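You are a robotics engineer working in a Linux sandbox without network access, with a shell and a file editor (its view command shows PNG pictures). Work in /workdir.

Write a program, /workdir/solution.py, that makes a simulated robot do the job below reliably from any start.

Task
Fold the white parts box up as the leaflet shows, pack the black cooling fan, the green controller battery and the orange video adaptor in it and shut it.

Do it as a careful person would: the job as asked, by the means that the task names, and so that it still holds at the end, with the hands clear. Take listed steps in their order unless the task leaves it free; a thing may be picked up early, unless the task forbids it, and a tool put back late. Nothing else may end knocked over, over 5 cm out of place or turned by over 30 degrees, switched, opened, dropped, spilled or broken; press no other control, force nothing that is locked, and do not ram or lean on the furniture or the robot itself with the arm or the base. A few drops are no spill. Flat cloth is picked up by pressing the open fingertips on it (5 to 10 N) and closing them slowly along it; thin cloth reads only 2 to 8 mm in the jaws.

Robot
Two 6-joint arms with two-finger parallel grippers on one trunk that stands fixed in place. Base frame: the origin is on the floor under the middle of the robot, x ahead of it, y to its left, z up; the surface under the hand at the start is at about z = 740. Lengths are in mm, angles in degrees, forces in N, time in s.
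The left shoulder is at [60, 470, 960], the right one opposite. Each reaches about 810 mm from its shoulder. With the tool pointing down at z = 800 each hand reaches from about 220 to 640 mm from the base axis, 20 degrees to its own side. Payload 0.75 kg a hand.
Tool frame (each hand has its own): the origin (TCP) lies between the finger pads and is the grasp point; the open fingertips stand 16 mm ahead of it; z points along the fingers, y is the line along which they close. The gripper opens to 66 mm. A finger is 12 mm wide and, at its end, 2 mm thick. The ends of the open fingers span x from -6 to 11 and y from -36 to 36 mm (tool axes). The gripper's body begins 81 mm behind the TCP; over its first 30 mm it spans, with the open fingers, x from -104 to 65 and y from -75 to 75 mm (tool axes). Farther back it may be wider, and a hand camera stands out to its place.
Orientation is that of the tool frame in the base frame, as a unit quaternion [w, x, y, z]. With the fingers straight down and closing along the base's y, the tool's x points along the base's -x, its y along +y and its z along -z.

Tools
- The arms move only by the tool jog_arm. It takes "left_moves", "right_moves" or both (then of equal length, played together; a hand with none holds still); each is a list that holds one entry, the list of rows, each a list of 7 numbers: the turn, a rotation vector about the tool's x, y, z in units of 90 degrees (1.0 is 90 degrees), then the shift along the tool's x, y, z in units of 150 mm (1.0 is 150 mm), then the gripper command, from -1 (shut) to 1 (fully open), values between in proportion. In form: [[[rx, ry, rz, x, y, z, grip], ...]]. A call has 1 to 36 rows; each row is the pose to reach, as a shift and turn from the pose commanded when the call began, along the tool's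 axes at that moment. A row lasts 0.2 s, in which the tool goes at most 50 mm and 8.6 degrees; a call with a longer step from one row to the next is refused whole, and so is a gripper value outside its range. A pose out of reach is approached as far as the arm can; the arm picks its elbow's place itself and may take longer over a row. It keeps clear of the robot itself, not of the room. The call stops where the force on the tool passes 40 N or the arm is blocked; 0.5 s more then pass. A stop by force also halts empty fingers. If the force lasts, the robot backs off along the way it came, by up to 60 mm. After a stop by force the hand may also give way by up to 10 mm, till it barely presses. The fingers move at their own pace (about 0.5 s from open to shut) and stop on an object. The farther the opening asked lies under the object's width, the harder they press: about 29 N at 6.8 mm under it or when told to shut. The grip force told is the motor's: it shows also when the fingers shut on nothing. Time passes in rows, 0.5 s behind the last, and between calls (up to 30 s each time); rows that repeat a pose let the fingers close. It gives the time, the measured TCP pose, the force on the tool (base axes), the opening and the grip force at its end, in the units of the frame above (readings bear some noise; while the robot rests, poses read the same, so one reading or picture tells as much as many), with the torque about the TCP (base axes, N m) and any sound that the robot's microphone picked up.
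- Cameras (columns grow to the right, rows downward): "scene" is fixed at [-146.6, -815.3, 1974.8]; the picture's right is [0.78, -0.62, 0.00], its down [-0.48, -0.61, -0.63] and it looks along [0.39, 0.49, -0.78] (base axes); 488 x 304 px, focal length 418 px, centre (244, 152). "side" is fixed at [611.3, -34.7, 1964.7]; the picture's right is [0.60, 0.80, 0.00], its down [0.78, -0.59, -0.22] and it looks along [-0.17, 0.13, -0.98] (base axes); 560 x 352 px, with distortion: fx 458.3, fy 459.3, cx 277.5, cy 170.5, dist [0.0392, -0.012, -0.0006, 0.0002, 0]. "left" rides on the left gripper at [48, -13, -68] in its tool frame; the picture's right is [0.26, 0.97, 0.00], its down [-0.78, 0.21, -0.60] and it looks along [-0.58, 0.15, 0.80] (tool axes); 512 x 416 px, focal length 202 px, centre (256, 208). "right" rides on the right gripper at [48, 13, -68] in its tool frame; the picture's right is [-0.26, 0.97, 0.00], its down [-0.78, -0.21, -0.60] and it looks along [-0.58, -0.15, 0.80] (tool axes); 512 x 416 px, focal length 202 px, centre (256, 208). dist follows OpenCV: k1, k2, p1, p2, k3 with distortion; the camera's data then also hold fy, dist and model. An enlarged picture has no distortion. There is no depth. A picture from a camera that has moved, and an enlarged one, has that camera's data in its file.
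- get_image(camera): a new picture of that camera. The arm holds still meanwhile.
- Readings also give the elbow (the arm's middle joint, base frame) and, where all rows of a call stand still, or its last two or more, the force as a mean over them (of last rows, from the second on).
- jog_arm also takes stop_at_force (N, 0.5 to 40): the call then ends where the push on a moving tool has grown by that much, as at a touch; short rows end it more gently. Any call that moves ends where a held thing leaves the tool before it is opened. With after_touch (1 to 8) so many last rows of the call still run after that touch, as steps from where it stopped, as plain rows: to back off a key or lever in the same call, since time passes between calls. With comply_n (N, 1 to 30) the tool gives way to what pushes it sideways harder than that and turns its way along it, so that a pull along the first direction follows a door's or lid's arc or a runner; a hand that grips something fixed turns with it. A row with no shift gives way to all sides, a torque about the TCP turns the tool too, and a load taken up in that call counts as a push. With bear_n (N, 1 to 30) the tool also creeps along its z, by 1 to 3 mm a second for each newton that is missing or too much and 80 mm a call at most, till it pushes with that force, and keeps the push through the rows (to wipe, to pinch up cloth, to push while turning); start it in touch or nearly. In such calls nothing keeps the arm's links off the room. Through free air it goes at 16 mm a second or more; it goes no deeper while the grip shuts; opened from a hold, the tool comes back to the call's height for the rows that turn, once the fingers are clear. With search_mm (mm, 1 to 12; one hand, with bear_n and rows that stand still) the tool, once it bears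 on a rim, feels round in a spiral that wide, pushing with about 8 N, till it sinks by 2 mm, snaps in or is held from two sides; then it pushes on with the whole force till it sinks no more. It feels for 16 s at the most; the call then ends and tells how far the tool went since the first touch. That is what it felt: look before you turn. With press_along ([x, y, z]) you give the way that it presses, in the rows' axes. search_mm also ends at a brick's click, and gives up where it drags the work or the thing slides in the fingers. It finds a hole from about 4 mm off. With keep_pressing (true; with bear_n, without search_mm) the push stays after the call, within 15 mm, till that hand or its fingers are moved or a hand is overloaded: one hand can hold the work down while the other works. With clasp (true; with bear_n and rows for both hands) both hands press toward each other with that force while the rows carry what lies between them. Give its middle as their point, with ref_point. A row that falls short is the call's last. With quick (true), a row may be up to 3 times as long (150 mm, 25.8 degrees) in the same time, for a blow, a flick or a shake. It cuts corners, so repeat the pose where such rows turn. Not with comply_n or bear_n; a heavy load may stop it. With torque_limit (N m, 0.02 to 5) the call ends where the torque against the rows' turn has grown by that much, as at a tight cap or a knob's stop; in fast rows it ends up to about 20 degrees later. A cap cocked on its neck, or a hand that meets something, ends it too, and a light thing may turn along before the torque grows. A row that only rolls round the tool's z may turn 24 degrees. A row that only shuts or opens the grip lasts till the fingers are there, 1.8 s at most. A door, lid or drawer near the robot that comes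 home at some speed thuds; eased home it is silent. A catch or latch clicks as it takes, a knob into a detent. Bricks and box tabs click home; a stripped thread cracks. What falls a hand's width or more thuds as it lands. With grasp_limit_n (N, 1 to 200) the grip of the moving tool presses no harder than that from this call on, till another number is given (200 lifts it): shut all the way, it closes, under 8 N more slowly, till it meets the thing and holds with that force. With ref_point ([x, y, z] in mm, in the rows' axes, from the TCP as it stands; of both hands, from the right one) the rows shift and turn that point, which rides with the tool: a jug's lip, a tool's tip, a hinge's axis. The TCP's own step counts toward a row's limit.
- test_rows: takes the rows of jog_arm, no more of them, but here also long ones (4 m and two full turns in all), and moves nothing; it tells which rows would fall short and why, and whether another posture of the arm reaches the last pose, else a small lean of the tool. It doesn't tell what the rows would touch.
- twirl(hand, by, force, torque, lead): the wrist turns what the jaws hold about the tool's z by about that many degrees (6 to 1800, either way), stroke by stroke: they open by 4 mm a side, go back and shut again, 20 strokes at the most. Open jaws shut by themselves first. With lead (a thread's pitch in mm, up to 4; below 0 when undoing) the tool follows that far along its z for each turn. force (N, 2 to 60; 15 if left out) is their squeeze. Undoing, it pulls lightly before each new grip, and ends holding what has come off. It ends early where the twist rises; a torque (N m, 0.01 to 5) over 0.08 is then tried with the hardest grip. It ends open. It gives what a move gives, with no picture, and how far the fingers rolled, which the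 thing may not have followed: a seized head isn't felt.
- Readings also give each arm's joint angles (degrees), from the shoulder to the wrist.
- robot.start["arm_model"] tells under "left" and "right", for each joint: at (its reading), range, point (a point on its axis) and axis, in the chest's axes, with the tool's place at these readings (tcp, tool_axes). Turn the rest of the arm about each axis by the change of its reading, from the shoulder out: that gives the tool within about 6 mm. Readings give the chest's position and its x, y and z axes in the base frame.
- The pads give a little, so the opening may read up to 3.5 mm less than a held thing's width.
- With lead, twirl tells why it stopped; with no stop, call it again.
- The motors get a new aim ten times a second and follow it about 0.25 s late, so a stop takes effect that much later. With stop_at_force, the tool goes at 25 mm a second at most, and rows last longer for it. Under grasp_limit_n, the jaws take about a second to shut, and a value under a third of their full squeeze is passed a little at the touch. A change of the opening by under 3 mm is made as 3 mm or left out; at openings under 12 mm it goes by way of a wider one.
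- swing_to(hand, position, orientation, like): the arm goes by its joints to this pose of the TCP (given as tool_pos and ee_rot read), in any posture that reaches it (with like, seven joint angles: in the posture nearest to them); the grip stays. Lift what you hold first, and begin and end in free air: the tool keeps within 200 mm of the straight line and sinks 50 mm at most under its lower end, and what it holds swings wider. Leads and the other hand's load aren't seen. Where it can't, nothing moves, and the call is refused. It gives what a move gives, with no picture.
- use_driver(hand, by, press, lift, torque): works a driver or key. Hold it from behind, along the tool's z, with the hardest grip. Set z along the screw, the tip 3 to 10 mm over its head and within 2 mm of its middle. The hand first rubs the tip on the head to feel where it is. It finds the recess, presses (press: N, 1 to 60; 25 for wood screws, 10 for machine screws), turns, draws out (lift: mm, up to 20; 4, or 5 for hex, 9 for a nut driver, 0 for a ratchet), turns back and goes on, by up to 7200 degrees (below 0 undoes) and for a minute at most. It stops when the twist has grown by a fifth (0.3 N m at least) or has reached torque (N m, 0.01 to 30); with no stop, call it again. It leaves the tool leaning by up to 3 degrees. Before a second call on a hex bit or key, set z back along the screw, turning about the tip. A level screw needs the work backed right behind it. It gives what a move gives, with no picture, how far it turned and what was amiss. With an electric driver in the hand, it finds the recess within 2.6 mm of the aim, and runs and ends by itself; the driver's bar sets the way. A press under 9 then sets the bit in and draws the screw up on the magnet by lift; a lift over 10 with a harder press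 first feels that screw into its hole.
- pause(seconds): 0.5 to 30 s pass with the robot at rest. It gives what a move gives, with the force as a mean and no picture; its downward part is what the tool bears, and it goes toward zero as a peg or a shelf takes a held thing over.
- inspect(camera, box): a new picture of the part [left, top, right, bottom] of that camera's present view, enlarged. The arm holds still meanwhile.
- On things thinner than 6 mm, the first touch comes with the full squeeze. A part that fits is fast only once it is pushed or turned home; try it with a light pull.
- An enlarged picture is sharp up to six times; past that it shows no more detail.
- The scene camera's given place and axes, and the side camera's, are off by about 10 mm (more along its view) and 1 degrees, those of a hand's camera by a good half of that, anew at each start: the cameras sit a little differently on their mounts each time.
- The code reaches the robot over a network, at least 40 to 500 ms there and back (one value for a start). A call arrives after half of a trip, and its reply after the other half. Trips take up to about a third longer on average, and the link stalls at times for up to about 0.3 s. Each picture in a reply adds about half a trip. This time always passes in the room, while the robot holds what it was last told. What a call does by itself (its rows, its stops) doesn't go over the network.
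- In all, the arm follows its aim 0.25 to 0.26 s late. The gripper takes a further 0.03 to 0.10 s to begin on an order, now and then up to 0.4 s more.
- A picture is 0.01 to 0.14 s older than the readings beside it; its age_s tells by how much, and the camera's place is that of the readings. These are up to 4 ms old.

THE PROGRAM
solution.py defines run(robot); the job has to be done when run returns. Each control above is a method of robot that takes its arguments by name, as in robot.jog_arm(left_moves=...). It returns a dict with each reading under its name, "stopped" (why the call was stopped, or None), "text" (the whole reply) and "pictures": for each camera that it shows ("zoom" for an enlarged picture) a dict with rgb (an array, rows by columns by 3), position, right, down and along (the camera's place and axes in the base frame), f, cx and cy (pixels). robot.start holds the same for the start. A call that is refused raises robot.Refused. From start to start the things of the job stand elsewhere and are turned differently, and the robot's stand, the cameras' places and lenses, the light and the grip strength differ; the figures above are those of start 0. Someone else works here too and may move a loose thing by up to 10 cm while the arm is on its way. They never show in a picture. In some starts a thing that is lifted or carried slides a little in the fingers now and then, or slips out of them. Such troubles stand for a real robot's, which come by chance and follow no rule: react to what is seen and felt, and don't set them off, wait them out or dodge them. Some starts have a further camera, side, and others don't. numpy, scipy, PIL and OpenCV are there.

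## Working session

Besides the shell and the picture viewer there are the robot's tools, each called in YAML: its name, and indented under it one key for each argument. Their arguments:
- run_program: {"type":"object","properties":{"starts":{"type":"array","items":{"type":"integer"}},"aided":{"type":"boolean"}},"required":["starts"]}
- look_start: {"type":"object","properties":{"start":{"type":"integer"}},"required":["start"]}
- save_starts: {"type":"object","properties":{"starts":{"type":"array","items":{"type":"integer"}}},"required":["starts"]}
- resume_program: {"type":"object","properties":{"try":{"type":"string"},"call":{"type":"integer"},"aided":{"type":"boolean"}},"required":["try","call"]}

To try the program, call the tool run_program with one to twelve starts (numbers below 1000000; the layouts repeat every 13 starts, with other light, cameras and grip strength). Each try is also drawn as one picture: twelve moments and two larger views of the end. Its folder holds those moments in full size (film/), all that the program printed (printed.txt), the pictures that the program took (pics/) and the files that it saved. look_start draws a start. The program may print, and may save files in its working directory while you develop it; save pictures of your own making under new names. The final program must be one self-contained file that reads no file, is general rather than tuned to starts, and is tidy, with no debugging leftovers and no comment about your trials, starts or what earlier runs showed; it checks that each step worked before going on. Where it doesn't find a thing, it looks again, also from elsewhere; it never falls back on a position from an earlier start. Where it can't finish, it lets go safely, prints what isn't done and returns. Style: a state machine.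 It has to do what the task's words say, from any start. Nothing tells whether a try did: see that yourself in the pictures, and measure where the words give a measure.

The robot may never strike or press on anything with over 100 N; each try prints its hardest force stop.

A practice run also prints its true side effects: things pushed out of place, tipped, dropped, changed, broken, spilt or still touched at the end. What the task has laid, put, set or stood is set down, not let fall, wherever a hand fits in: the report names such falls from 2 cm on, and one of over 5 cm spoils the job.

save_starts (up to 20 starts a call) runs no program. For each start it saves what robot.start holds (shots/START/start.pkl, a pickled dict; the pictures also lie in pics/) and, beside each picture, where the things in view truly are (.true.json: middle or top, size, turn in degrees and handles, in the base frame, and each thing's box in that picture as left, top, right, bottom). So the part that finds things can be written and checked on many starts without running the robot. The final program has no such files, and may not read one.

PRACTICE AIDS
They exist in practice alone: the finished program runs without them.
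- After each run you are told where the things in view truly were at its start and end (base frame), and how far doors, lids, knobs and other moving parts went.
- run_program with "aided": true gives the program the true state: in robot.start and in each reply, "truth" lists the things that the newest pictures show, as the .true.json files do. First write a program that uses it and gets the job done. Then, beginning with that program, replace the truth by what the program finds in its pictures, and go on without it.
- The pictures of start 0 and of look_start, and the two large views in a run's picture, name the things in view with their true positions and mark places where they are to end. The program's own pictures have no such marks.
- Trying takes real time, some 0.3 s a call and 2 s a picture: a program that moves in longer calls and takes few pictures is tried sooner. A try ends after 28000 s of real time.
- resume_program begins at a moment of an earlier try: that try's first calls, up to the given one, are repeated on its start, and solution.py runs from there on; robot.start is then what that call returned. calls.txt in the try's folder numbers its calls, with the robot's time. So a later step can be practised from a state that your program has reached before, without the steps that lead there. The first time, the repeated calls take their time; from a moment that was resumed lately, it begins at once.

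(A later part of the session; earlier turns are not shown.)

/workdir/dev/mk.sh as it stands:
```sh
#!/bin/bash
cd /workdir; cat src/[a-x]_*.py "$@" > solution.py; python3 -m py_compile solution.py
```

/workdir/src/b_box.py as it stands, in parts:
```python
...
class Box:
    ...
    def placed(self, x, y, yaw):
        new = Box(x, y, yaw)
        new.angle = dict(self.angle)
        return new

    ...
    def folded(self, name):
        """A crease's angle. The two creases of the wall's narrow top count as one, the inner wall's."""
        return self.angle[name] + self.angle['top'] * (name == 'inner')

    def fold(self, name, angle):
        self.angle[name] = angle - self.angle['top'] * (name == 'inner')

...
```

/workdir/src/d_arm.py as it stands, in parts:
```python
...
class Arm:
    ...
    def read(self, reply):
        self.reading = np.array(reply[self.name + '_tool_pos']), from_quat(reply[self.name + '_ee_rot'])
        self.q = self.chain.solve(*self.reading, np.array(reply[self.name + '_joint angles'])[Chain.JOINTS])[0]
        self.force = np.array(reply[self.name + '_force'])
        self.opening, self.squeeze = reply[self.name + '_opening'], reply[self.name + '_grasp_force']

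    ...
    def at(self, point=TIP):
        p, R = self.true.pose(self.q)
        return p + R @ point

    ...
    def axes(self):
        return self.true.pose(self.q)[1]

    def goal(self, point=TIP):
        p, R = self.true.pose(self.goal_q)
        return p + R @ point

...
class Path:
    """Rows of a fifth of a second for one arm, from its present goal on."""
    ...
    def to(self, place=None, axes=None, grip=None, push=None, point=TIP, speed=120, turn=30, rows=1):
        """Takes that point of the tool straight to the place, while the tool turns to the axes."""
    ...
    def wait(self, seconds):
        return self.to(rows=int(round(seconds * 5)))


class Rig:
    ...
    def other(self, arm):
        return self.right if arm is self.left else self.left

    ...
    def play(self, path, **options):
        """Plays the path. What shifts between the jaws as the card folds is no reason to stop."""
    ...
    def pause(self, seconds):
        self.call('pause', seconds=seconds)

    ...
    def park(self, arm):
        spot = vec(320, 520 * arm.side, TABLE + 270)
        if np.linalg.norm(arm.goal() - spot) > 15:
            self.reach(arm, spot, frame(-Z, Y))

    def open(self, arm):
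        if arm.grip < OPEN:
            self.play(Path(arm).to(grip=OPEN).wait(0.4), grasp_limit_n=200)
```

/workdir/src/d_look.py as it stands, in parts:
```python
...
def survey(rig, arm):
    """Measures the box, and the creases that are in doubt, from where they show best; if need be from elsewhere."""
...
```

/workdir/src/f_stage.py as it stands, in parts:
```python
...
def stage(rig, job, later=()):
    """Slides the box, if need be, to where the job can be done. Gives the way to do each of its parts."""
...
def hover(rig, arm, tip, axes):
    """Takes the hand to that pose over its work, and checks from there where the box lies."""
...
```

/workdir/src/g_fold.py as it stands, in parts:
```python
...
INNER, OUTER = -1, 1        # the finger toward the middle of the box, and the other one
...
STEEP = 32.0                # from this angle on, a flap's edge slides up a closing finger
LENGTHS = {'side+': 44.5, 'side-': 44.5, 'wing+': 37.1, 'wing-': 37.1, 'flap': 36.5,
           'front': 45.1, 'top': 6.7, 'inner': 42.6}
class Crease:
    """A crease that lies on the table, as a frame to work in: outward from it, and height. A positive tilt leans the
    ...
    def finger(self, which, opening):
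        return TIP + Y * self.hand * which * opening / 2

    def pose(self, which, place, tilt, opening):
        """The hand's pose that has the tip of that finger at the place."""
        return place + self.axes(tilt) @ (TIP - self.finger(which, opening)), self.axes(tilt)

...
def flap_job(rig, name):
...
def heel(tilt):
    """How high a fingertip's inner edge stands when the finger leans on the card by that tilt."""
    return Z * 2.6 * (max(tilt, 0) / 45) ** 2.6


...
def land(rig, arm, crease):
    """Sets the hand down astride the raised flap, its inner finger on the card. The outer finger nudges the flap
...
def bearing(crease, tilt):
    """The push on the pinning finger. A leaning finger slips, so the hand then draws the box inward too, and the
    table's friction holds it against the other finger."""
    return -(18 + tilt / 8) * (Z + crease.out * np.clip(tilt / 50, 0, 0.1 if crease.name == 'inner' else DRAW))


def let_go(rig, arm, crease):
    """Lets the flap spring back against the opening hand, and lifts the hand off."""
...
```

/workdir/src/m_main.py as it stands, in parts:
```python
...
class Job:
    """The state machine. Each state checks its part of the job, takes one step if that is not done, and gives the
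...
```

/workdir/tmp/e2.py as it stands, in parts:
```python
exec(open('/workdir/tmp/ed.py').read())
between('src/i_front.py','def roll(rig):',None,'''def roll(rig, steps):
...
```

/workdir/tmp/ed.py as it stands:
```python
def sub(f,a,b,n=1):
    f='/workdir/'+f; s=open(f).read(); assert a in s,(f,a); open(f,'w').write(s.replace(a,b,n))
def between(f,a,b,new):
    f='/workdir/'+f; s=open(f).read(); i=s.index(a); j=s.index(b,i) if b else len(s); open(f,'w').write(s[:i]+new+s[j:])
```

```bash
cd /workdir; cat > dev/top1.py <<'E'
LIMIT=520; MISHAPS=1; UNTIL='fold_front'
def _fs(job): return job.crease_inner
_fs.__name__='fold_sides'; Job.fold_sides=_fs
def fold_top(rig, arm, crease, back, squeeze, rise):
    crease.room = LENGTHS['top'] + back
    inside = land(rig, arm, crease)
    pin, path = arm.goal(crease.finger(INNER, arm.grip)), Path(arm).to(push=bearing(crease, 0))
    for opening in np.linspace(arm.grip, inside + 3, 8)[1:]:
        path.to(*crease.pose(INNER, pin, 0, opening), grip=opening)
    rig.play(path.to(grip=inside - 7).wait(0.8), grasp_limit_n=squeeze)
    rig.log('T closed', arm); rig.slip(arm, crease)
    first = arm.opening
    pin[:2] = arm.at(crease.finger(INNER, first))[:2]
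    for out, up in ((-0.3, 2), (-1, 4), (-2.5, 5.5), (-5, 6.5), (-8, 6), (-10.5, 5.5)):
        up *= rise
        tilt, opening = np.degrees(np.arctan2(up, first + out)), np.hypot(up, first + out)
        rig.play(Path(arm).to(*crease.pose(INNER, pin + heel(tilt), tilt, opening), grip=first - 10.5, push=bearing(crease, tilt), rows=2))
        rig.log(f'T {out}', arm); rig.slip(arm, crease)
    rig.pause(2)
    rig.log(f'T end', arm)
    let_go(rig, arm, crease)
def top_step(rig, k):
    (arm, hand, *_), = stage(rig, flap_job(rig, 'inner'), [])
    rig.park(rig.other(arm))
    crease = Crease(rig.box, 'inner', hand)
    hover(rig, arm, crease.at(10, 95), crease.axes(0))
    crease = Crease(rig.box.placed(*rig.box.place), 'inner', hand)
    v = [(20, 12, 1), (20, 18, 1), (14, 14, 1), (20, 15, 1.4), (14, 20, 1.4), (20, 25, 1)][k % 6]
    rig.log(f'--- TOP {v} {arm.name} {hand} at {crease.angle:.0f}')
    rig.doubts = {'inner': (40, 130)}
    fold_top(rig, arm, crease, *v)
    rig.box.angle['top'] = 60.0
    rig.box.fold('inner', 90)
    survey(rig, arm)
def _ci(job):
    rig=job.rig
    if rig.box.folded('inner') < STEEP:
        job.crease('inner'); return job.crease_inner
    st=rig.robot.start
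    k=int(os.path.basename(os.getcwd()).split('start')[-1]) if 'start' in os.path.basename(os.getcwd()) else int(abs(st['left_tool_pos'][0]))
    top_step(rig, k)
    return job.fold_front
_ci.__name__='crease_inner'; Job.crease_inner=_ci
E
dev/mk.sh dev/top1.py; python3 -c "import solution"; cat src/f_stage.py | sed -n 150,255p; cat src/d_look.py
```

```text
            item.middle, item.yaw = end.at(*start.local(item.middle)), item.yaw + end.yaw - start.yaw
    rig.box = end
    rig.play(path.by(Z * 50))
    survey(rig, arm)


def best_slide(rig, grasps, costs):
    """The straight slide that lowers the cost most, as the hold and the box's new place; or None.
    grasps: each hold with the places on the lattice at which it works."""
    here, slides = rig.box.place, []
    better = costs < costs[cell(here)]
    for hold, works in grasps:
        moves, left = LATTICE[better & works] - here, costs[better & works]
        moves[:, 2] = wrap(moves[:, 2])
        good = np.ones(len(moves), bool)
        if hold.how is not None:
            way = rig.box.axes @ hold.how
            straight = way * np.maximum(moves @ way, 0)[:, None]
            good, moves = (np.abs(moves - straight) <= (9, 9, 2.5)).all(1), straight
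        for share in np.linspace(0.05, 1, 20):
            good &= works[cell(here + moves * share)] | (np.abs(moves * share) < CELL).all(1)
        score = left[good] + 0.5 * np.abs(moves[good] * (1, 1, 2)).sum(1)
        slides += [(score[i], hold, moves[good][i]) for i in np.argsort(score)[:5]]
    for _, hold, move in sorted(slides, key=lambda slide: slide[0]):
        if feasible(rig, hold, here + move * np.linspace(0, 1, 13)[:, None]).all():
            return hold, here + move
    return None


def plan_slide(rig, job, later):
    """What to do next to get the box to where the job can be done with room to spare, and the later ones too if
    that may be: the things to clear away first, and the slide (None if nothing is better than staying)."""
    here, free = rig.box.place, on_free_table(rig)
    near = np.all(np.abs(wrap(LATTICE - here, vec(1e4, 1e4, 360))) <= CELL * (1, 1, 0.5), -1)
    fits = still = suits(rig, job, free)
    roomy = shrunk(fits, (0, 1))
    goals = np.where(fits, 1000 - 450 * roomy - 200 * shrunk(roomy, (0, 1)) - 250 * shrunk(fits) - 100 * shrunk(shrunk(fits)), np.inf)
    for other in later:
        still = suits(rig, other, still)
        goals += 120 * ~still + 120 * ~shrunk(still)
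    grasps = [(hold, suits(rig, [[hold]], free | near)) for hold in holds(rig)]
    moves = {(axis, sign): np.any([works for hold, works in grasps if hold.how is None or sign * (rig.box.axes @ hold.how)[axis] > 0.7]
                                  + [np.zeros_like(free)], 0) for axis in range(3) for sign in (-1, 1)}
    loose, sliding, working = loose_items(rig), footprint(rig.box), footprint(rig.box, job)
    passing = {item: near | (distance_to(item, sliding, LATTICE) > min(50, distance_to(item, sliding, here))) for item in loose}
    staying = {item: distance_to(item, working, LATTICE) > 42 for item in loose}
    best = np.inf, None, None, None
    for count in range(len(loose) + 1):
        for cleared in itertools.combinations(loose, count):
            if goals.min() + 450 * count < best[0]:
                through, at = (np.all([free | near] + [masks[item] for item in loose if item not in cleared], 0)
                               for masks in (passing, staying))
                costs = spread_costs(np.where(at, goals, np.inf), {step: able & through for step, able in moves.items()})
                best = min(best, (costs[cell(here)] + 450 * count, cleared, costs, through), key=lambda plan: plan[0])
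    _, cleared, costs, through = best
    if costs is None:
        raise Failed('there is no place for the box where it can be worked on')
    return cleared, best_slide(rig, [(hold, works & through) for hold, works in grasps
                                     if feasible(rig, hold, here[None])[0]], costs)


def loose_items(rig):
    return [item for item in rig.items.values() if not item.inside(rig.box)]


def ways_here(rig, job, slack=0.0):
    """The ways to do the job's parts, if the box lies right for it even when it shifts by that much; else None."""
    places = rig.box.place + slack * np.array([(0, 0, 0), (1, 0, 0.15), (-1, 0, -0.15), (0, 1, -0.15), (0, -1, 0.15)])
    ways = [next((way for way in part if feasible(rig, way, places).all()), None) for part in job]
    room = all(distance_to(item, footprint(rig.box, job), places).min() > 30 for item in loose_items(rig))
    return ways if room and all(ways) else None


def stage(rig, job, later=()):
    """Slides the box, if need be, to where the job can be done. Gives the way to do each of its parts."""
    for attempt in range(12):
        ways = ways_here(rig, job, 9) or (attempt == 0 and ways_here(rig, job, 3))
        if ways:
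            return ways
        cleared, slide = plan_slide(rig, job, later)
        if not (cleared or slide or ways_here(rig, job)):
            cleared = [item for item in loose_items(rig) if distance_to(item, footprint(rig.box), rig.box.place) < 55]
        if cleared:
            clear_away(rig, min(cleared, key=lambda item: item.middle[1]).name)
        elif slide:
            slide_box(rig, *slide)
        else:
            break
    ways = ways_here(rig, job, 3) or ways_here(rig, job)
    if not ways:
        raise Failed('the box cannot be brought to where it can be worked on')
    return ways


def hover(rig, arm, tip, axes):
    """Takes the hand to that pose over its work, and checks from there where the box lies."""
    rig.reach(arm, tip, axes)
    before = rig.box
    fit = fit_box(rig.view(arm), before, {}, 0, 0)
    if fit.count > 50 and fit.share > 0.66:
        rig.box = before.placed(*fit.box.place)
    else:
        survey(rig, arm)
        if np.abs(rig.box.place - before.place).max() > 6:
            raise Failed('the box has been moved')
        rig.reach(arm, tip, axes)


# ---------------------------------------------------------------- looking

SIGHT = unit(vec(-0.25, 0, 1))      # the way, in the tool's axes, in which its camera sees clear of the fingers


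def apart(q, other):
    return np.linalg.norm((q - other) * (1, 1.5, 1, 0.7, 1, 0.3))


def viewpoints(rig, arm, target, near, far, spread, room=25, count=60):
    """Postures with that much room about them, from which the hand's camera looks at about the target."""
    uniform, things, found = rig.random.uniform, rig.box.spheres(), []
    z = unit(np.c_[uniform(-0.9, 0.9, (5000, 2)), -np.ones(5000)])
    y = unit(np.cross(z, uniform(-1, 1, z.shape) * (1, 1, 0)))
    axes = np.stack([np.cross(y, z), y, z], -1)
    cameras = target + uniform(-spread, spread, z.shape) * (1, 1, 0) - axes @ SIGHT * uniform(near, far, (len(z), 1))
    postures = arm.true.estimate(cameras - axes @ arm.mount[0], axes, 565)
    for q in postures[(arm.true.margin(postures) > 6) & (postures[:, 4] > 12) & (np.abs(postures[:, 3]) < 100)]:
        if len(found) < count and rig.clearance(arm, q, things) > room:
            found.append(q)
    return found


def visit(rig, arm, postures, most):
    """Takes pictures from so many of these postures, in their order, leaving out those that are like an earlier one."""
    rig.open(arm)
    visited = []
    for q in postures:
        if len(visited) < most and all(apart(q, other) > 25 for other in visited):
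            visited.append(q)
            try:
                rig.travel(arm, q)
            except Unreachable:
                continue
            yield rig.view(arm)


def note_items(rig, view):
    """Takes note of the things that the picture shows; gives their names."""
    found = {name: find_item(view, name, rig.box) for name in THINGS}
    found = {name: item for name, item in found.items() if item and np.linalg.norm(item.middle - view.place) < 480}
    rig.items.update(found)
    rig.far_limit = max([rig.far_limit] + [item.middle[0] + 30 for item in found.values()])
    return list(found)


def survey(rig, arm):
    """Measures the box, and the creases that are in doubt, from where they show best; if need be from elsewhere."""
    visited = []
    for attempt in range(5):
        box, frames = rig.box, rig.box.frames()
        spots = [frames[name][0] @ SAMPLES[name][0].mean(0) + frames[name][1] for name in rig.doubts]
        postures = viewpoints(rig, arm, np.mean([box.middle, *spots, *spots], 0), 200 + 25 * attempt, 330 + 25 * attempt, 40)
        postures = [q for q in postures if all(apart(q, other) > 30 for other in visited)]
        postures.sort(key=lambda q: vagueness(arm.foreseen(q), box, rig.doubts) + apart(q, arm.q) / 250)
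        for view in itertools.islice(visit(rig, arm, postures, 4), 1):
            visited.append(arm.q)
            fit = recognise_box(view, box, rig.doubts)
            if fit.count > 90 and fit.share > 0.62:
                rig.box = fit.box
            note_items(rig, view)
            if fit.count > 90 and fit.share > 0.72 - 0.025 * attempt:
                rig.doubts = {name: limits for name, limits in rig.doubts.items() if attempt < 2 and not fit.shows(name)}
                if not rig.doubts:
                    return
    raise Failed('the box does not show as it should')


def find_thing(rig, name):
    """Looks for a thing: first where it was last seen, then all over the table."""
    spots = [rig.items[name].middle] if name in rig.items else []
    spots += [vec(x, y, TABLE) for x, y in ((470, -150), (590, -170), (340, -120), (560, 40), (360, 60), (470, -320),
                                            (470, 220), (470, 400))]
    for spot in spots:
        arm = rig.right if spot[1] < 70 else rig.left
        rig.park(rig.other(arm))
        postures = viewpoints(rig, arm, spot, 260, 360, 15)
        postures.sort(key=lambda q: apart(q, arm.q) / 300 + unit(spot - arm.camera(q)[0])[2])
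        for view in visit(rig, arm, postures, 2):
            if name in note_items(rig, view):
                return
    raise Failed(f'the {name} does not show')
```

run_program:
  starts: [0,3,5,6,7,8]
  aided: true

```text
start 0: the program ran to its end; ended at 180 s after 85 calls; force stops 0; side effects: none; picture: runs/099_start0/film.png
truly, at the start (base frame, mm): white parts box middle [420.0, 224.0, 741.0], turned 10.0 degrees; black cooling fan middle [400.0, -43.0, 748.0], turned 25.0 degrees; white parts box inside top [420.0, 226.0, 743.0], turned 10.0 degrees; green controller battery middle [548.0, 32.0, 748.0], turned -80.0 degrees; orange video adaptor middle [495.0, -71.0, 748.0], turned 175.0 degrees; white parts box left side middle [312.0, 206.0, 741.0], turned to 0.0 degrees (shut 90.0, open 0.0); white parts box left back ear middle [296.0, 303.0, 741.0], turned to 0.0 degrees (shut 90.0, open 0.0); white parts box back wall middle [403.0, 322.0, 741.0], turned to -0.0 degrees (shut 90.0, open 0.0); white parts box left front ear middle [330.0, 106.0, 741.0], turned to -0.0 degrees (shut 90.0, open 0.0); white parts box front wall middle [437.0, 126.0, 741.0], turned to -0.0 degrees (shut 90.0, open 0.0); white parts box wall top middle [441.0, 101.0, 741.0], turned to -0.0 degrees (shut 90.0, open 0.0); white parts box inner wall middle [445.0, 76.0, 741.0], turned to 0.0 degrees (shut 90.0, open 0.0); white parts box right side middle [528.0, 242.0, 741.0], turned to 0.0 degrees (shut 90.0, open 0.0); white parts box left lid wing middle [289.0, 401.0, 741.0], turned to 0.0 degrees (shut 90.0, open 0.0); white parts box lid middle [387.0, 415.0, 741.0], turned to 0.0 degrees (shut 90.0, open 0.0); white parts box right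 back ear middle [511.0, 340.0, 741.0], turned to 0.0 degrees (shut 90.0, open 0.0)
truly, at the end (base frame, mm): white parts box middle [394.0, 328.0, 742.0], turned 10.0 degrees; black cooling fan middle [400.0, -43.0, 748.0], turned 25.0 degrees; white parts box inside top [394.0, 329.0, 743.0], turned 10.0 degrees; green controller battery middle [317.0, -99.0, 748.0], turned -89.0 degrees; orange video adaptor middle [495.0, -71.0, 748.0], turned 175.0 degrees; white parts box lid middle [362.0, 518.0, 741.0], turned to -0.0 degrees (shut 90.0, open 0.0); white parts box left lid wing middle [264.0, 505.0, 742.0], turned to 0.0 degrees (shut 90.0, open 0.0); white parts box lid flap middle [347.0, 606.0, 742.0], turned to 0.0 degrees (shut 90.0, open 0.0); white parts box back wall middle [377.0, 426.0, 741.0], turned to 0.0 degrees (shut 90.0, open 0.0); white parts box left back ear middle [270.0, 407.0, 742.0], turned to 0.0 degrees (shut 90.0, open 0.0); white parts box right lid wing middle [459.0, 538.0, 742.0], turned to 0.0 degrees (shut 90.0, open 0.0); white parts box right back ear middle [485.0, 443.0, 742.0], turned to 0.0 degrees (shut 90.0, open 0.0); white parts box left side middle [286.0, 309.0, 742.0], turned to 0.1 degrees (shut 90.0, open 0.0); red test plug middle [445.0, -312.0, 745.0], turned 90.0 degrees; green test plug middle [415.0, -288.0, 745.0], turned 90.0 degrees; yellow test plug middle [475.0, -304.0, 745.0], turned 90.0 degrees
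truly, parts that move: white parts box left side turns from 90 (shut) to 0 (open) degrees: 0 at the start, 0 to 0.1 on the way, 0.1 at the end; white parts box left back ear turns from 90 (shut) to 0 (open) degrees: 0 at the start, 0 to 0 on the way, 0 at the end; white parts box back wall turns from 90 (shut) to 0 (open) degrees: -0 at the start, -0.2 to -0 on the way, 0 at the end; white parts box left front ear turns from 90 (shut) to 0 (open) degrees: -0 at the start, -0 to 0.4 on the way, 0.3 at the end; white parts box front wall turns from 90 (shut) to 0 (open) degrees: -0 at the start, -0.3 to -0 on the way, -0.1 at the end; white parts box wall top turns from 90 (shut) to 0 (open) degrees: -0 at the start, -0.3 to 58.8 on the way, 30.6 at the end; white parts box inner wall turns from 90 (shut) to 0 (open) degrees: 0 at the start, -0.2 to 74.7 on the way, 42.3 at the end; white parts box right side turns from 90 (shut) to 0 (open) degrees: 0 at the start, 0 to 0.1 on the way, 0.1 at the end
Not done: stopped while folding the front wall up: dev stop

start 3: the program ran to its end; ended at 80 s after 36 calls; force stops 0; side effects: none; picture: runs/099_start3/film.png
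truly, at the start (base frame, mm): white parts box middle [308.0, 171.0, 741.0], turned -13.0 degrees; black cooling fan middle [280.0, -77.0, 748.0], turned -96.0 degrees; white parts box inside top [309.0, 173.0, 743.0], turned -13.0 degrees; green controller battery middle [512.0, -174.0, 748.0], turned -41.0 degrees; orange video adaptor middle [547.0, 8.0, 748.0], turned 144.0 degrees; white parts box right back ear middle [437.0, 243.0, 741.0], turned to 0.0 degrees (shut 90.0, open 0.0); white parts box right lid wing middle [449.0, 340.0, 741.0], turned to 0.0 degrees (shut 90.0, open 0.0); white parts box right side middle [415.0, 146.0, 741.0], turned to 0.0 degrees (shut 90.0, open 0.0); white parts box back wall middle [331.0, 268.0, 741.0], turned to -0.0 degrees (shut 90.0, open 0.0); white parts box lid middle [352.0, 359.0, 741.0], turned to 0.0 degrees (shut 90.0, open 0.0); white parts box lid flap middle [372.0, 447.0, 741.0], turned to 0.0 degrees (shut 90.0, open 0.0); white parts box inner wall middle [274.0, 24.0, 741.0], turned to 0.0 degrees (shut 90.0, open 0.0); white parts box right front ear middle [392.0, 47.0, 741.0], turned to -0.0 degrees (shut 90.0, open 0.0); white parts box wall top middle [280.0, 49.0, 741.0], turned to -0.0 degrees (shut 90.0, open 0.0); white parts box front wall middle [286.0, 74.0, 741.0], turned to -0.0 degrees (shut 90.0, open 0.0); leaflet middle [746.0, 180.0, 873.0], turned -85.0 degrees
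truly, at the end (base frame, mm): white parts box middle [308.0, 171.0, 741.0], turned -13.0 degrees; black cooling fan middle [280.0, -77.0, 748.0], turned -96.0 degrees; white parts box inside top [309.0, 173.0, 743.0], turned -13.0 degrees; green controller battery middle [512.0, -174.0, 748.0], turned -41.0 degrees; orange video adaptor middle [365.0, -107.0, 748.0], turned 90.0 degrees; white parts box lid flap middle [372.0, 447.0, 741.0], turned to 0.0 degrees (shut 90.0, open 0.0); white parts box left lid wing middle [256.0, 385.0, 741.0], turned to 0.0 degrees (shut 90.0, open 0.0); white parts box lid middle [352.0, 359.0, 741.0], turned to 0.0 degrees (shut 90.0, open 0.0); red test plug middle [445.0, -362.0, 745.0], turned 90.0 degrees; green test plug middle [415.0, -338.0, 745.0], turned 90.0 degrees; white parts box right lid wing middle [449.0, 340.0, 741.0], turned to 0.0 degrees (shut 90.0, open 0.0); yellow test plug middle [475.0, -354.0, 745.0], turned 90.0 degrees; white test plug middle [505.0, -346.0, 745.0], turned 90.0 degrees; white parts box back wall middle [331.0, 268.0, 741.0], turned to -0.0 degrees (shut 90.0, open 0.0); white parts box left back ear middle [225.0, 292.0, 741.0], turned to 0.0 degrees (shut 90.0, open 0.0); black test plug middle [535.0, -338.0, 745.0], turned 90.0 degrees
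truly, parts that move: white parts box right back ear turns from 90 (shut) to 0 (open) degrees: 0 at the start, 0 to 0 on the way, 0 at the end; white parts box right lid wing turns from 90 (shut) to 0 (open) degrees: 0 at the start, 0 to 0 on the way, 0 at the end; white parts box right side turns from 90 (shut) to 0 (open) degrees: 0 at the start, 0 to 0 on the way, 0 at the end; white parts box back wall turns from 90 (shut) to 0 (open) degrees: -0 at the start, -0 to -0 on the way, -0 at the end; white parts box lid turns from 90 (shut) to 0 (open) degrees: 0 at the start, 0 to 0 on the way, 0 at the end; white parts box lid flap turns from 90 (shut) to 0 (open) degrees: 0 at the start, 0 to 0 on the way, 0 at the end; white parts box inner wall turns from 90 (shut) to 0 (open) degrees: 0 at the start, 0 to 0 on the way, 0 at the end; white parts box right front ear turns from 90 (shut) to 0 (open) degrees: -0 at the start, -0 to -0 on the way, -0 at the end
Not done: stopped while None: dev stop

start 5: the program ran to its end; ended at 30 s after 13 calls; force stops 0; side effects: none; picture: runs/099_start5/film.png
truly, at the start (base frame, mm): white parts box middle [320.0, 124.0, 741.0], turned -9.0 degrees; black cooling fan middle [499.0, -278.0, 748.0], turned 163.0 degrees; white parts box inside top [321.0, 126.0, 743.0], turned -9.0 degrees; green controller battery middle [363.0, -153.0, 748.0], turned 65.0 degrees; orange video adaptor middle [566.0, -124.0, 748.0], turned -4.0 degrees; white parts box right side middle [428.0, 108.0, 741.0], turned to 0.0 degrees (shut 90.0, open 0.0); white parts box right back ear middle [443.0, 206.0, 741.0], turned to 0.0 degrees (shut 90.0, open 0.0); white parts box back wall middle [335.0, 223.0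, 741.0], turned to -0.0 degrees (shut 90.0, open 0.0); white parts box right front ear middle [413.0, 8.0, 741.0], turned to -0.0 degrees (shut 90.0, open 0.0); white parts box front wall middle [306.0, 26.0, 741.0], turned to -0.0 degrees (shut 90.0, open 0.0); green test plug middle [415.0, -388.0, 745.0], turned 90.0 degrees; white parts box wall top middle [302.0, 1.0, 741.0], turned to -0.0 degrees (shut 90.0, open 0.0); white parts box right lid wing middle [447.0, 304.0, 741.0], turned to 0.0 degrees (shut 90.0, open 0.0); white parts box left side middle [212.0, 141.0, 741.0], turned to 0.0 degrees (shut 90.0, open 0.0); white parts box lid middle [349.0, 316.0, 741.0], turned to 0.0 degrees (shut 90.0, open 0.0); white parts box inner wall middle [298.0, -24.0, 741.0], turned to 0.0 degrees (shut 90.0, open 0.0)
truly, at the end (base frame, mm): white parts box middle [320.0, 124.0, 741.0], turned -9.0 degrees; black cooling fan middle [499.0, -278.0, 748.0], turned 163.0 degrees; white parts box inside top [321.0, 126.0, 743.0], turned -9.0 degrees; green controller battery middle [363.0, -153.0, 748.0], turned 65.0 degrees; orange video adaptor middle [566.0, -124.0, 748.0], turned -4.0 degrees; white parts box lid flap middle [362.0, 404.0, 741.0], turned to 0.0 degrees (shut 90.0, open 0.0); green test plug middle [415.0, -388.0, 745.0], turned 90.0 degrees; red test plug middle [445.0, -412.0, 745.0], turned 90.0 degrees; yellow test plug middle [475.0, -404.0, 745.0], turned 90.0 degrees; white parts box left lid wing middle [251.0, 333.0, 741.0], turned to 0.0 degrees (shut 90.0, open 0.0); white parts box lid middle [349.0, 316.0, 741.0], turned to 0.0 degrees (shut 90.0, open 0.0); white test plug middle [505.0, -396.0, 745.0], turned 90.0 degrees; black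 test plug middle [535.0, -388.0, 745.0], turned 90.0 degrees; white parts box right lid wing middle [447.0, 304.0, 741.0], turned to 0.0 degrees (shut 90.0, open 0.0); blue test plug middle [565.0, -412.0, 745.0], turned 90.0 degrees; orange test plug middle [595.0, -404.0, 745.0], turned 90.0 degrees
truly, parts that move: white parts box right side turns from 90 (shut) to 0 (open) degrees: 0 at the start, 0 to 0 on the way, 0 at the end; white parts box right back ear turns from 90 (shut) to 0 (open) degrees: 0 at the start, 0 to 0 on the way, 0 at the end; white parts box back wall turns from 90 (shut) to 0 (open) degrees: -0 at the start, -0 to -0 on the way, -0 at the end; white parts box right front ear turns from 90 (shut) to 0 (open) degrees: -0 at the start, -0 to -0 on the way, -0 at the end; white parts box front wall turns from 90 (shut) to 0 (open) degrees: -0 at the start, -0 to -0 on the way, -0 at the end; white parts box wall top turns from 90 (shut) to 0 (open) degrees: -0 at the start, -0 to -0 on the way, -0 at the end; white parts box right lid wing turns from 90 (shut) to 0 (open) degrees: 0 at the start, 0 to 0 on the way, 0 at the end; white parts box left side turns from 90 (shut) to 0 (open) degrees: 0 at the start, 0 to 0 on the way, 0 at the end
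Not done: stopped while None: dev stop

start 6: the program ran to its end; ended at 228 s after 94 calls; force stops 0; side effects: none; picture: runs/099_start6/film.png
truly, at the start (base frame, mm): white parts box middle [438.0, 322.0, 741.0], turned 6.0 degrees; black cooling fan middle [612.0, 115.0, 748.0], turned 32.0 degrees; white parts box inside top [437.0, 323.0, 743.0], turned 6.0 degrees; green controller battery middle [503.0, 26.0, 748.0], turned -79.0 degrees; orange video adaptor middle [541.0, -106.0, 748.0], turned -148.0 degrees; white parts box back wall middle [428.0, 420.0, 741.0], turned to 0.0 degrees (shut 90.0, open 0.0); white parts box left side middle [329.0, 311.0, 741.0], turned to 0.0 degrees (shut 90.0, open 0.0); white parts box front wall middle [447.0, 223.0, 741.0], turned to -0.0 degrees (shut 90.0, open 0.0); white parts box right side middle [546.0, 332.0, 741.0], turned to 0.0 degrees (shut 90.0, open 0.0); white parts box wall top middle [450.0, 197.0, 741.0], turned to 0.0 degrees (shut 90.0, open 0.0); white parts box left back ear middle [320.0, 409.0, 741.0], turned to 0.0 degrees (shut 90.0, open 0.0); white parts box left front ear middle [339.0, 210.0, 741.0], turned to -0.0 degrees (shut 90.0, open 0.0); white parts box right back ear middle [536.0, 430.0, 741.0], turned to 0.0 degrees (shut 90.0, open 0.0); white parts box inner wall middle [452.0, 172.0, 741.0], turned to 0.0 degrees (shut 90.0, open 0.0); white parts box right front ear middle [556.0, 231.0, 741.0], turned to -0.0 degrees (shut 90.0, open 0.0); green test plug middle [415.0, -238.0, 745.0], turned 90.0 degrees
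truly, at the end (base frame, mm): white parts box middle [422.0, 362.0, 742.0], turned 5.0 degrees; black cooling fan middle [324.0, -113.0, 748.0], turned 0.0 degrees; white parts box inside top [422.0, 364.0, 743.0], turned 5.0 degrees; green controller battery middle [330.0, -248.0, 748.0], turned -102.0 degrees; orange video adaptor middle [541.0, -106.0, 748.0], turned -148.0 degrees; white parts box left lid wing middle [307.0, 550.0, 742.0], turned to 0.0 degrees (shut 90.0, open 0.0); white parts box left back ear middle [306.0, 452.0, 742.0], turned to 0.1 degrees (shut 90.0, open 0.0); white parts box lid middle [407.0, 555.0, 741.0], turned to 0.0 degrees (shut 90.0, open 0.0); white parts box back wall middle [414.0, 461.0, 742.0], turned to -0.0 degrees (shut 90.0, open 0.0); white parts box lid flap middle [399.0, 644.0, 742.0], turned to 0.0 degrees (shut 90.0, open 0.0); white parts box left side middle [313.0, 353.0, 742.0], turned to 0.1 degrees (shut 90.0, open 0.0); white parts box right lid wing middle [505.0, 565.0, 742.0], turned to 0.0 degrees (shut 90.0, open 0.0); white parts box right back ear middle [523.0, 469.0, 742.0], turned to 0.0 degrees (shut 90.0, open 0.0); white parts box right side middle [531.0, 371.0, 742.0], turned to 0.0 degrees (shut 90.0, open 0.0); white parts box left front ear middle [322.0, 252.0, 742.0], turned to 0.3 degrees (shut 90.0, open 0.0); white parts box front wall middle [430.0, 263.0, 742.0], turned to -0.0 degrees (shut 90.0, open 0.0)
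truly, parts that move: white parts box back wall turns from 90 (shut) to 0 (open) degrees: 0 at the start, -0.1 to 0 on the way, -0 at the end; white parts box left side turns from 90 (shut) to 0 (open) degrees: 0 at the start, 0 to 0.1 on the way, 0.1 at the end; white parts box front wall turns from 90 (shut) to 0 (open) degrees: -0 at the start, -0.2 to 0.1 on the way, -0 at the end; white parts box right side turns from 90 (shut) to 0 (open) degrees: 0 at the start, 0 to 0 on the way, 0 at the end; white parts box wall top turns from 90 (shut) to 0 (open) degrees: 0 at the start, -0.6 to 49 on the way, 24.8 at the end; white parts box left back ear turns from 90 (shut) to 0 (open) degrees: 0 at the start, 0 to 0.1 on the way, 0.1 at the end; white parts box left front ear turns from 90 (shut) to 0 (open) degrees: -0 at the start, -0 to 0.3 on the way, 0.3 at the end; white parts box right back ear turns from 90 (shut) to 0 (open) degrees: 0 at the start, 0 to 0.1 on the way, 0 at the end
Not done: stopped while folding the front wall up: dev stop

start 7: the program ran to its end; ended at 158 s after 74 calls; force stops 0; side effects: none; picture: runs/099_start7/film.png
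truly, at the start (base frame, mm): white parts box middle [442.0, 172.0, 741.0], turned -20.0 degrees; black cooling fan middle [515.0, -194.0, 748.0], turned -61.0 degrees; white parts box inside top [442.0, 173.0, 743.0], turned -20.0 degrees; green controller battery middle [436.0, -111.0, 748.0], turned 60.0 degrees; orange video adaptor middle [602.0, -276.0, 748.0], turned 136.0 degrees; white parts box left front ear middle [304.0, 113.0, 741.0], turned to -0.0 degrees (shut 90.0, open 0.0); white parts box left side middle [339.0, 209.0, 741.0], turned to 0.0 degrees (shut 90.0, open 0.0); white parts box front wall middle [408.0, 78.0, 741.0], turned to -0.0 degrees (shut 90.0, open 0.0); white parts box wall top middle [399.0, 54.0, 741.0], turned to 0.0 degrees (shut 90.0, open 0.0); white parts box inner wall middle [390.0, 30.0, 741.0], turned to 0.0 degrees (shut 90.0, open 0.0); green test plug middle [415.0, -388.0, 745.0], turned 90.0 degrees; white parts box left back ear middle [373.0, 302.0, 741.0], turned to 0.0 degrees (shut 90.0, open 0.0); white parts box right front ear middle [509.0, 39.0, 741.0], turned to -0.0 degrees (shut 90.0, open 0.0); white parts box back wall middle [476.0, 265.0, 741.0], turned to -0.0 degrees (shut 90.0, open 0.0); red test plug middle [445.0, -412.0, 745.0], turned 90.0 degrees; white parts box right side middle [544.0, 134.0, 741.0], turned to 0.0 degrees (shut 90.0, open 0.0)
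truly, at the end (base frame, mm): white parts box middle [401.0, 229.0, 742.0], turned -21.0 degrees; black cooling fan middle [515.0, -194.0, 748.0], turned -61.0 degrees; white parts box inside top [402.0, 231.0, 743.0], turned -21.0 degrees; green controller battery middle [436.0, -111.0, 748.0], turned 60.0 degrees; orange video adaptor middle [602.0, -276.0, 748.0], turned 136.0 degrees; white parts box left lid wing middle [378.0, 448.0, 742.0], turned to 0.0 degrees (shut 90.0, open 0.0); white parts box left back ear middle [334.0, 360.0, 742.0], turned to 0.1 degrees (shut 90.0, open 0.0); green test plug middle [415.0, -388.0, 745.0], turned 90.0 degrees; red test plug middle [445.0, -412.0, 745.0], turned 90.0 degrees; white parts box lid flap middle [501.0, 494.0, 742.0], turned to 0.0 degrees (shut 90.0, open 0.0); white parts box lid middle [469.0, 410.0, 741.0], turned to 0.0 degrees (shut 90.0, open 0.0); yellow test plug middle [475.0, -404.0, 745.0], turned 90.0 degrees; white test plug middle [505.0, -396.0, 745.0], turned 90.0 degrees; white parts box back wall middle [436.0, 322.0, 741.0], turned to 0.0 degrees (shut 90.0, open 0.0); white parts box left side middle [299.0, 268.0, 742.0], turned to 0.1 degrees (shut 90.0, open 0.0); black test plug middle [535.0, -388.0, 745.0], turned 90.0 degrees
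truly, parts that move: white parts box left front ear turns from 90 (shut) to 0 (open) degrees: -0 at the start, -0 to 0.3 on the way, 0.3 at the end; white parts box left side turns from 90 (shut) to 0 (open) degrees: 0 at the start, 0 to 0.1 on the way, 0.1 at the end; white parts box front wall turns from 90 (shut) to 0 (open) degrees: -0 at the start, -0.2 to 0.1 on the way, -0.1 at the end; white parts box wall top turns from 90 (shut) to 0 (open) degrees: 0 at the start, -0.4 to 49.8 on the way, 25.6 at the end; white parts box inner wall turns from 90 (shut) to 0 (open) degrees: 0 at the start, 0 to 75.9 on the way, 41.6 at the end; white parts box left back ear turns from 90 (shut) to 0 (open) degrees: 0 at the start, 0 to 0.1 on the way, 0.1 at the end; white parts box right front ear turns from 90 (shut) to 0 (open) degrees: -0 at the start, -0 to 0.3 on the way, 0.3 at the end; white parts box back wall turns from 90 (shut) to 0 (open) degrees: -0 at the start, -0.2 to 0.1 on the way, 0 at the end
Not done: stopped while folding the front wall up: dev stop

start 8: the program ran to its end; ended at 137 s after 62 calls; force stops 0; side effects: none; picture: runs/099_start8/film.png
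truly, at the start (base frame, mm): white parts box middle [325.0, 141.0, 741.0], turned -12.0 degrees; black cooling fan middle [436.0, -206.0, 748.0], turned -54.0 degrees; white parts box inside top [326.0, 143.0, 743.0], turned -12.0 degrees; green controller battery middle [543.0, -187.0, 748.0], turned 55.0 degrees; orange video adaptor middle [508.0, -40.0, 748.0], turned 64.0 degrees; white parts box front wall middle [306.0, 44.0, 741.0], turned to -0.0 degrees (shut 90.0, open 0.0); white parts box wall top middle [300.0, 18.0, 741.0], turned to -0.0 degrees (shut 90.0, open 0.0); white parts box right side middle [432.0, 119.0, 741.0], turned to 0.0 degrees (shut 90.0, open 0.0); white parts box left side middle [218.0, 163.0, 741.0], turned to 0.0 degrees (shut 90.0, open 0.0); white parts box back wall middle [345.0, 238.0, 741.0], turned to -0.0 degrees (shut 90.0, open 0.0); white parts box inner wall middle [295.0, -7.0, 741.0], turned to 0.0 degrees (shut 90.0, open 0.0); white parts box right front ear middle [412.0, 19.0, 741.0], turned to -0.0 degrees (shut 90.0, open 0.0); white parts box left front ear middle [198.0, 63.0, 741.0], turned to -0.0 degrees (shut 90.0, open 0.0); green test plug middle [415.0, -338.0, 745.0], turned 90.0 degrees; white parts box right back ear middle [452.0, 216.0, 741.0], turned to 0.0 degrees (shut 90.0, open 0.0); white parts box left back ear middle [238.0, 259.0, 741.0], turned to 0.0 degrees (shut 90.0, open 0.0)
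truly, at the end (base frame, mm): white parts box middle [324.0, 185.0, 742.0], turned -12.0 degrees; black cooling fan middle [436.0, -206.0, 748.0], turned -54.0 degrees; white parts box inside top [324.0, 187.0, 743.0], turned -12.0 degrees; green controller battery middle [543.0, -187.0, 748.0], turned 55.0 degrees; orange video adaptor middle [508.0, -40.0, 748.0], turned 64.0 degrees; white parts box lid flap middle [383.0, 462.0, 741.0], turned to 0.0 degrees (shut 90.0, open 0.0); white parts box left lid wing middle [268.0, 398.0, 741.0], turned to 0.0 degrees (shut 90.0, open 0.0); white parts box lid middle [364.0, 374.0, 741.0], turned to 0.0 degrees (shut 90.0, open 0.0); red test plug middle [445.0, -362.0, 745.0], turned 90.0 degrees; green test plug middle [415.0, -338.0, 745.0], turned 90.0 degrees; white parts box right lid wing middle [462.0, 356.0, 742.0], turned to 0.1 degrees (shut 90.0, open 0.0); yellow test plug middle [475.0, -354.0, 745.0], turned 90.0 degrees; white parts box left back ear middle [238.0, 305.0, 742.0], turned to 0.0 degrees (shut 90.0, open 0.0); white parts box back wall middle [345.0, 282.0, 742.0], turned to 0.0 degrees (shut 90.0, open 0.0); white test plug middle [505.0, -346.0, 745.0], turned 90.0 degrees; black test plug middle [535.0, -338.0, 745.0], turned 90.0 degrees
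truly, parts that move: white parts box front wall turns from 90 (shut) to 0 (open) degrees: -0 at the start, -0.2 to -0 on the way, -0.2 at the end; white parts box wall top turns from 90 (shut) to 0 (open) degrees: -0 at the start, -0.4 to 52.4 on the way, 25 at the end; white parts box right side turns from 90 (shut) to 0 (open) degrees: 0 at the start, 0 to 0 on the way, 0 at the end; white parts box left side turns from 90 (shut) to 0 (open) degrees: 0 at the start, 0 to 0 on the way, 0 at the end; white parts box back wall turns from 90 (shut) to 0 (open) degrees: -0 at the start, -0 to -0 on the way, 0 at the end; white parts box inner wall turns from 90 (shut) to 0 (open) degrees: 0 at the start, -0.3 to 80.9 on the way, 46 at the end; white parts box right front ear turns from 90 (shut) to 0 (open) degrees: -0 at the start, -0 to 0.3 on the way, 0.3 at the end; white parts box left front ear turns from 90 (shut) to 0 (open) degrees: -0 at the start, -0 to 0.2 on the way, 0.2 at the end
Not done: stopped while folding the front wall up: dev stop
```

```bash
cd /workdir; tail -8 runs/099_start5/log.txt | cut -c1-200; for s in 0 6 7 8; do echo "== $s"; awk '/--- TOP/{f=1} f' runs/099_start$s/log.txt | grep -v STATE | sed -e 's/  */ /g; s/\[ /[/g; s/, 74[012]\]/]/' | cut -c1-150 | paste -sd'\n' | awk '{ if ($2=="A") printf " || in %s z %s t %s", $4,$6,$8; else printf "\n%s", $0 }'; echo; done
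```

```text
13s   items #8 battery 1/0 adaptor 7/-1 fan 2/1
13s STATE gather #8 cpu 1
13s STATE fold_sides #8 cpu 1
13s STATE crease_inner #8 cpu 1
13s MISHAP there is no place for the box where it can be worked on
13s STATE crease_inner #8 cpu 3
23s   see #12 n391 0.96 d[-0.8  1.4] -0.2 
23s MISHAP there is no place for the box where it can be worked on
== 0

143s #69 --- TOP (20, 12, 1) left -1 at 41: [400, 302] 9 
147s #71 nudged: [400, 306] 9 | l e[-0.6 -1.6 -1.2] F[7 -6 -7] w57.0 g0.3 || in 23.7 z 4.6 t 0.0
157s #74 T closed: [400, 306] 9 top=10 inner=74 | l e[-0.7 0.7 -0. ] F[2 -3 14] w25.8 g10.2 || in 22.9 z 1.9 t 0.0
159s #75 T -0.3: [400, 306] 9 top=19 | l e[-0. 0.2 -0. ] F[1 -3 16] w24.5 g10.9 || in 22.6 z 1.9 t 4.3
160s #76 T -1: [400, 306] 9 top=27 | l e[-0.2 0.2 -0. ] F[5 -6 16] w24.0 g9.5 || in 22.6 z 2.0 t 9.1
161s #77 T -2.5: [400, 306] 9 top=37 inner=68 | l e[0.1 -0. 0.1] F[6 -6 16] w23.1 g9.5 || in 22.4 z 2.2 t 13.3
162s #78 T -5: [400, 306] 9 top=49 inner=63 | l e[-0. -0.7 0.2] F[5 -7 17] w22.1 g9.8 || in 22.4 z 2.3 t 17.2
164s #79 T -8: [400, 306] 9 top=54 | l e[0.1 -1.5 0.7] F[8 -9 15] w21.2 g10.6 || in 22.6 z 2.4 t 18.7
166s #80 T -10.5: [400, 306] 9 top=59 | l e[0.3 -2.7 1.2] F[8 -9 16] w20.7 g10.7 || in 22.3 z 2.6 t 20.2
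168s #81 T end: [400, 306] 9 | l e[0.2 -2.7 1.2] F[7 -7 16] w20.4 g9.5
171s #82 released: [394, 328] 10 top=31 inner=42 | l e[0.9 -0.1 0.4] F[5 -1 -6] w66.0 g0.2
175s see #84 n493 0.92 d[1.6 -0.8] -0.2 inner=73-0 
== 6

187s #78 --- TOP (20, 12, 1) left -1 at 41: [428, 343] 5 
191s #80 nudged: [428, 348] 5 | l e[-0.3 -0.6 0.1] F[10 -7 -5] w57.6 g0.5 || in 23.8 z 6.0 t -0.1
202s #83 T closed: [427, 348] 5 top=10 inner=74 | l e[-0.8 2.4 -0. ] F[1 0 13] w26.2 g9.7 || in 24.6 z 2.8 t -0.1
204s #84 T -0.3: [427, 349] 5 top=20 | l e[-0.3 0.6 0.1] F[7 -4 11] w25.0 g10.3 || in 23.8 z 3.0 t 4.5
206s #85 T -1: [427, 349] 5 top=26 | l e[-0.4 0.7 0.1] F[5 -6 15] w24.5 g9.9 || in 23.9 z 3.1 t 8.9
207s #86 T -2.5: [427, 349] 5 top=32 | l e[-0.4 0.5 0.2] F[9 -8 14] w23.8 g9.9 || in 23.9 z 3.1 t 13.2
209s #87 T -5: [427, 349] 5 top=41 inner=69 | l e[-0.2 -0.3 0.2] F[8 -7 15] w23.0 g9.8 || in 23.7 z 3.2 t 17.0
210s #88 T -8: [427, 349] 5 top=46 inner=67 | l e[-0.3 -1.4 0.7] F[6 -7 13] w22.6 g10.0 || in 23.8 z 3.2 t 18.3
212s #89 T -10.5: [427, 349] 5 top=49 | l e[-0.6 -2.3 0.9] F[8 -7 14] w22.1 g9.4 || in 24.0 z 3.1 t 19.4
215s #90 T end: [426, 353] 5 top=43 | l e[-1.8 -2.2 0.9] F[7 -8 15] w18.6 g7.9
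218s #91 released: [422, 362] 5 top=25 inner=42 | l e[-1.5 0.1 0.5] F[-1 0 -7] w65.9 g0.1
222s see #93 n451 0.90 d[2.1 -1.2] -0.1 inner=67+1 
== 7

127s #58 --- TOP (20, 18, 1) left -1 at 39: [397, 209] -21 
131s #60 nudged: [398, 211] -21 | l e[-1.5 -0.5 -1.3] F[8 -12 -7] w59.1 g0.3 || in 27.9 z 4.6 t -0.2
137s #63 T closed: [398, 212] -21 top=13 inner=76 | l e[-0. 0.5 -0.1] F[3 -4 11] w23.4 g13.6 || in 24.1 z 2.1 t 0.0
138s #64 T -0.3: [398, 212] -21 top=28 inner=69 | l e[-0.2 0.2 -0.1] F[6 -10 14] w22.2 g16.4 || in 23.7 z 2.2 t 4.9
140s #65 T -1: [398, 213] -21 top=44 inner=58 | l e[-0.5 -0.6 -0.2] F[6 -10 12] w18.3 g8.3 || in 20.2 z 2.5 t 10.3
141s #66 T -2.5: [399, 215] -21 inner=60 | l e[-1.1 -0.7 -0.8] F[5 -9 13] w15.6 g4.7 || in 16.9 z 2.4 t 14.7
142s #67 T -5: [399, 215] -21 top=46 inner=62 | l e[-1.7 -1.7 -0.7] F[5 -10 14] w15.3 g4.2 || in 16.8 z 2.6 t 19.3
144s #68 T -8: [399, 216] -21 top=48 | l e[-2.3 -2.2 -0. ] F[2 -7 14] w15.0 g3.2 || in 16.3 z 2.9 t 21.4
145s #69 T -10.5: [399, 216] -21 top=50 | l e[-2.5 -2.9 -0. ] F[5 -11 17] w14.7 g2.7 || in 16.7 z 2.6 t 23.0
147s #70 T end: [399, 216] -21 | l e[-2.5 -2.8 -0. ] F[5 -10 17] w14.7 g2.5
151s #71 released: [401, 229] -21 top=26 inner=42 | l e[0.1 0.8 -0. ] F[1 -1 -6] w66.0 g0.1
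153s see #73 n375 0.91 d[1.4 -0.1] 0.4 inner=67-3 
== 8

104s #46 --- TOP (14, 14, 1) left -1 at 34: [325, 170] -12 
108s #48 nudged: [325, 172] -12 | l e[-1. -0. -0.4] F[7 -14 -6] w54.9 g0.4 || in 23.0 z 5.5 t -0.2
116s #51 T closed: [325, 174] -12 top=10 inner=79 | l e[-1.9 -1.7 0.1] F[2 -5 12] w16.1 g8.4 || in 15.3 z 2.2 t 0.2
117s #52 T -0.3: [325, 174] -12 top=21 | l e[-0.1 0.3 -0. ] F[4 -10 16] w15.2 g12.4 || in 15.3 z 2.2 t 7.1
118s #53 T -1: [325, 174] -12 top=33 inner=74 | l e[-0. 0.4 -0.1] F[3 -8 16] w14.5 g12.2 || in 15.1 z 2.3 t 14.8
120s #54 T -2.5: [325, 178] -12 top=38 inner=71 | l e[-1.1 0.2 -1. ] F[5 -9 14] w7.7 g5.3 || in 8.1 z 2.8 t 22.1
121s #55 T -5: [325, 179] -12 top=45 inner=73 | l e[-1.5 -0.1 -1.3] F[4 -9 15] w7.3 g4.4 || in 7.6 z 3.1 t 30.0
122s #56 T -8: [326, 180] -12 top=52 | l e[-1.8 -0.2 -1.3] F[3 -9 19] w6.9 g3.4 || in 7.4 z 3.3 t 36.5
124s #57 T -10.5: [326, 181] -12 inner=81 | l e[-2.3 -1. -1.6] F[2 -10 19] w6.0 g2.3 || in 6.2 z 3.7 t 44.5
126s #58 T end: [326, 181] -12 | l e[-2.4 -0.8 -1.6] F[2 -9 20] w6.0 g1.8
129s #59 released: [324, 185] -12 top=25 inner=46 | l e[-2.2 1.8 -0.3] F[0 0 -7] w66.0 g0.1
132s see #61 n294 0.85 d[-0.9 0.7] -0.6 inner=71-3 
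```

```bash
cd /workdir; for s in 0 6 7 8; do grep STATE runs/099_start$s/log.txt | tail -1; done
python3 - <<'E'
exec(open('tmp/ed.py').read())
between('dev/top1.py','def fold_top','def top_step','''def fold_top(rig, arm, crease, back, squeezes, weight):
    crease.room = LENGTHS['top'] + back
    inside = land(rig, arm, crease)
    push = -weight * (Z + 0.1 * crease.out)
    pin, path = arm.goal(crease.finger(INNER, arm.grip)), Path(arm).to(push=push)
    for opening in np.linspace(arm.grip, inside + 3, 8)[1:]:
        path.to(*crease.pose(INNER, pin, -2.5, opening), grip=opening)
    rig.play(path.to(grip=inside - 7).wait(0.8), grasp_limit_n=10)
    rig.log('T closed', arm); rig.slip(arm, crease)
    first = arm.opening
    pin[:2] = arm.at(crease.finger(INNER, first))[:2]
    for squeeze in squeezes:
        for up in (-1, 1, 3, 5, 6.5, 7):
            opening = arm.opening - 1
            tilt = np.degrees(np.arcsin(up / opening))
            rig.play(Path(arm).to(*crease.pose(INNER, pin + heel(tilt), tilt, opening), grip=first - 13, rows=2), grasp_limit_n=squeeze)
            rig.log(f'T {up}', arm); rig.slip(arm, crease)
        rig.pause(1)
        rig.log(f'T end', arm)
        if arm.opening < first - 9.5:
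            break
        path = Path(arm).to(*crease.pose(INNER, pin + heel(tilt), tilt, first + 1), grip=first + 1, rows=3)
        rig.play(path.to(*crease.pose(INNER, pin, -2, first + 1), rows=2))
        rig.log(f'T open', arm); rig.slip(arm, crease)
    let_go(rig, arm, crease)
''')
sub('dev/top1.py',"v = [(20, 12, 1), (20, 18, 1), (14, 14, 1), (20, 15, 1.4), (14, 20, 1.4), (20, 25, 1)][k % 6]","v = V")
E
cat > tmp/T.sh <<'E'
awk '/--- TOP/{f=1} f' runs/$1/log.txt | grep -v STATE | sed -e 's/  */ /g; s/\[ /[/g; s/, 74[012]\]/]/; s/^[0-9]*s #[0-9]* //' | cut -c1-150 | awk '{ if ($2=="A") printf " || in %s z %s t %s", $4,$6,$8; else printf "\n%s", $0 }'; echo
E
chmod +x tmp/T.sh; cat tmp/ed.py; grep -n "def fold_top" -A3 dev/top1.py | head; grep -c "def top_step" dev/top1.py
```

```text
140s STATE crease_inner #67 cpu 15
182s STATE crease_inner #76 cpu 13
122s STATE crease_inner #56 cpu 13
100s STATE crease_inner #44 cpu 10
def sub(f,a,b,n=1):
    f='/workdir/'+f; s=open(f).read(); assert a in s,(f,a); open(f,'w').write(s.replace(a,b,n))
def between(f,a,b,new):
    f='/workdir/'+f; s=open(f).read(); i=s.index(a); j=s.index(b,i) if b else len(s); open(f,'w').write(s[:i]+new+s[j:])
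4:def fold_top(rig, arm, crease, back, squeezes, weight):
5-    crease.room = LENGTHS['top'] + back
6-    inside = land(rig, arm, crease)
7-    push = -weight * (Z + 0.1 * crease.out)
1
```

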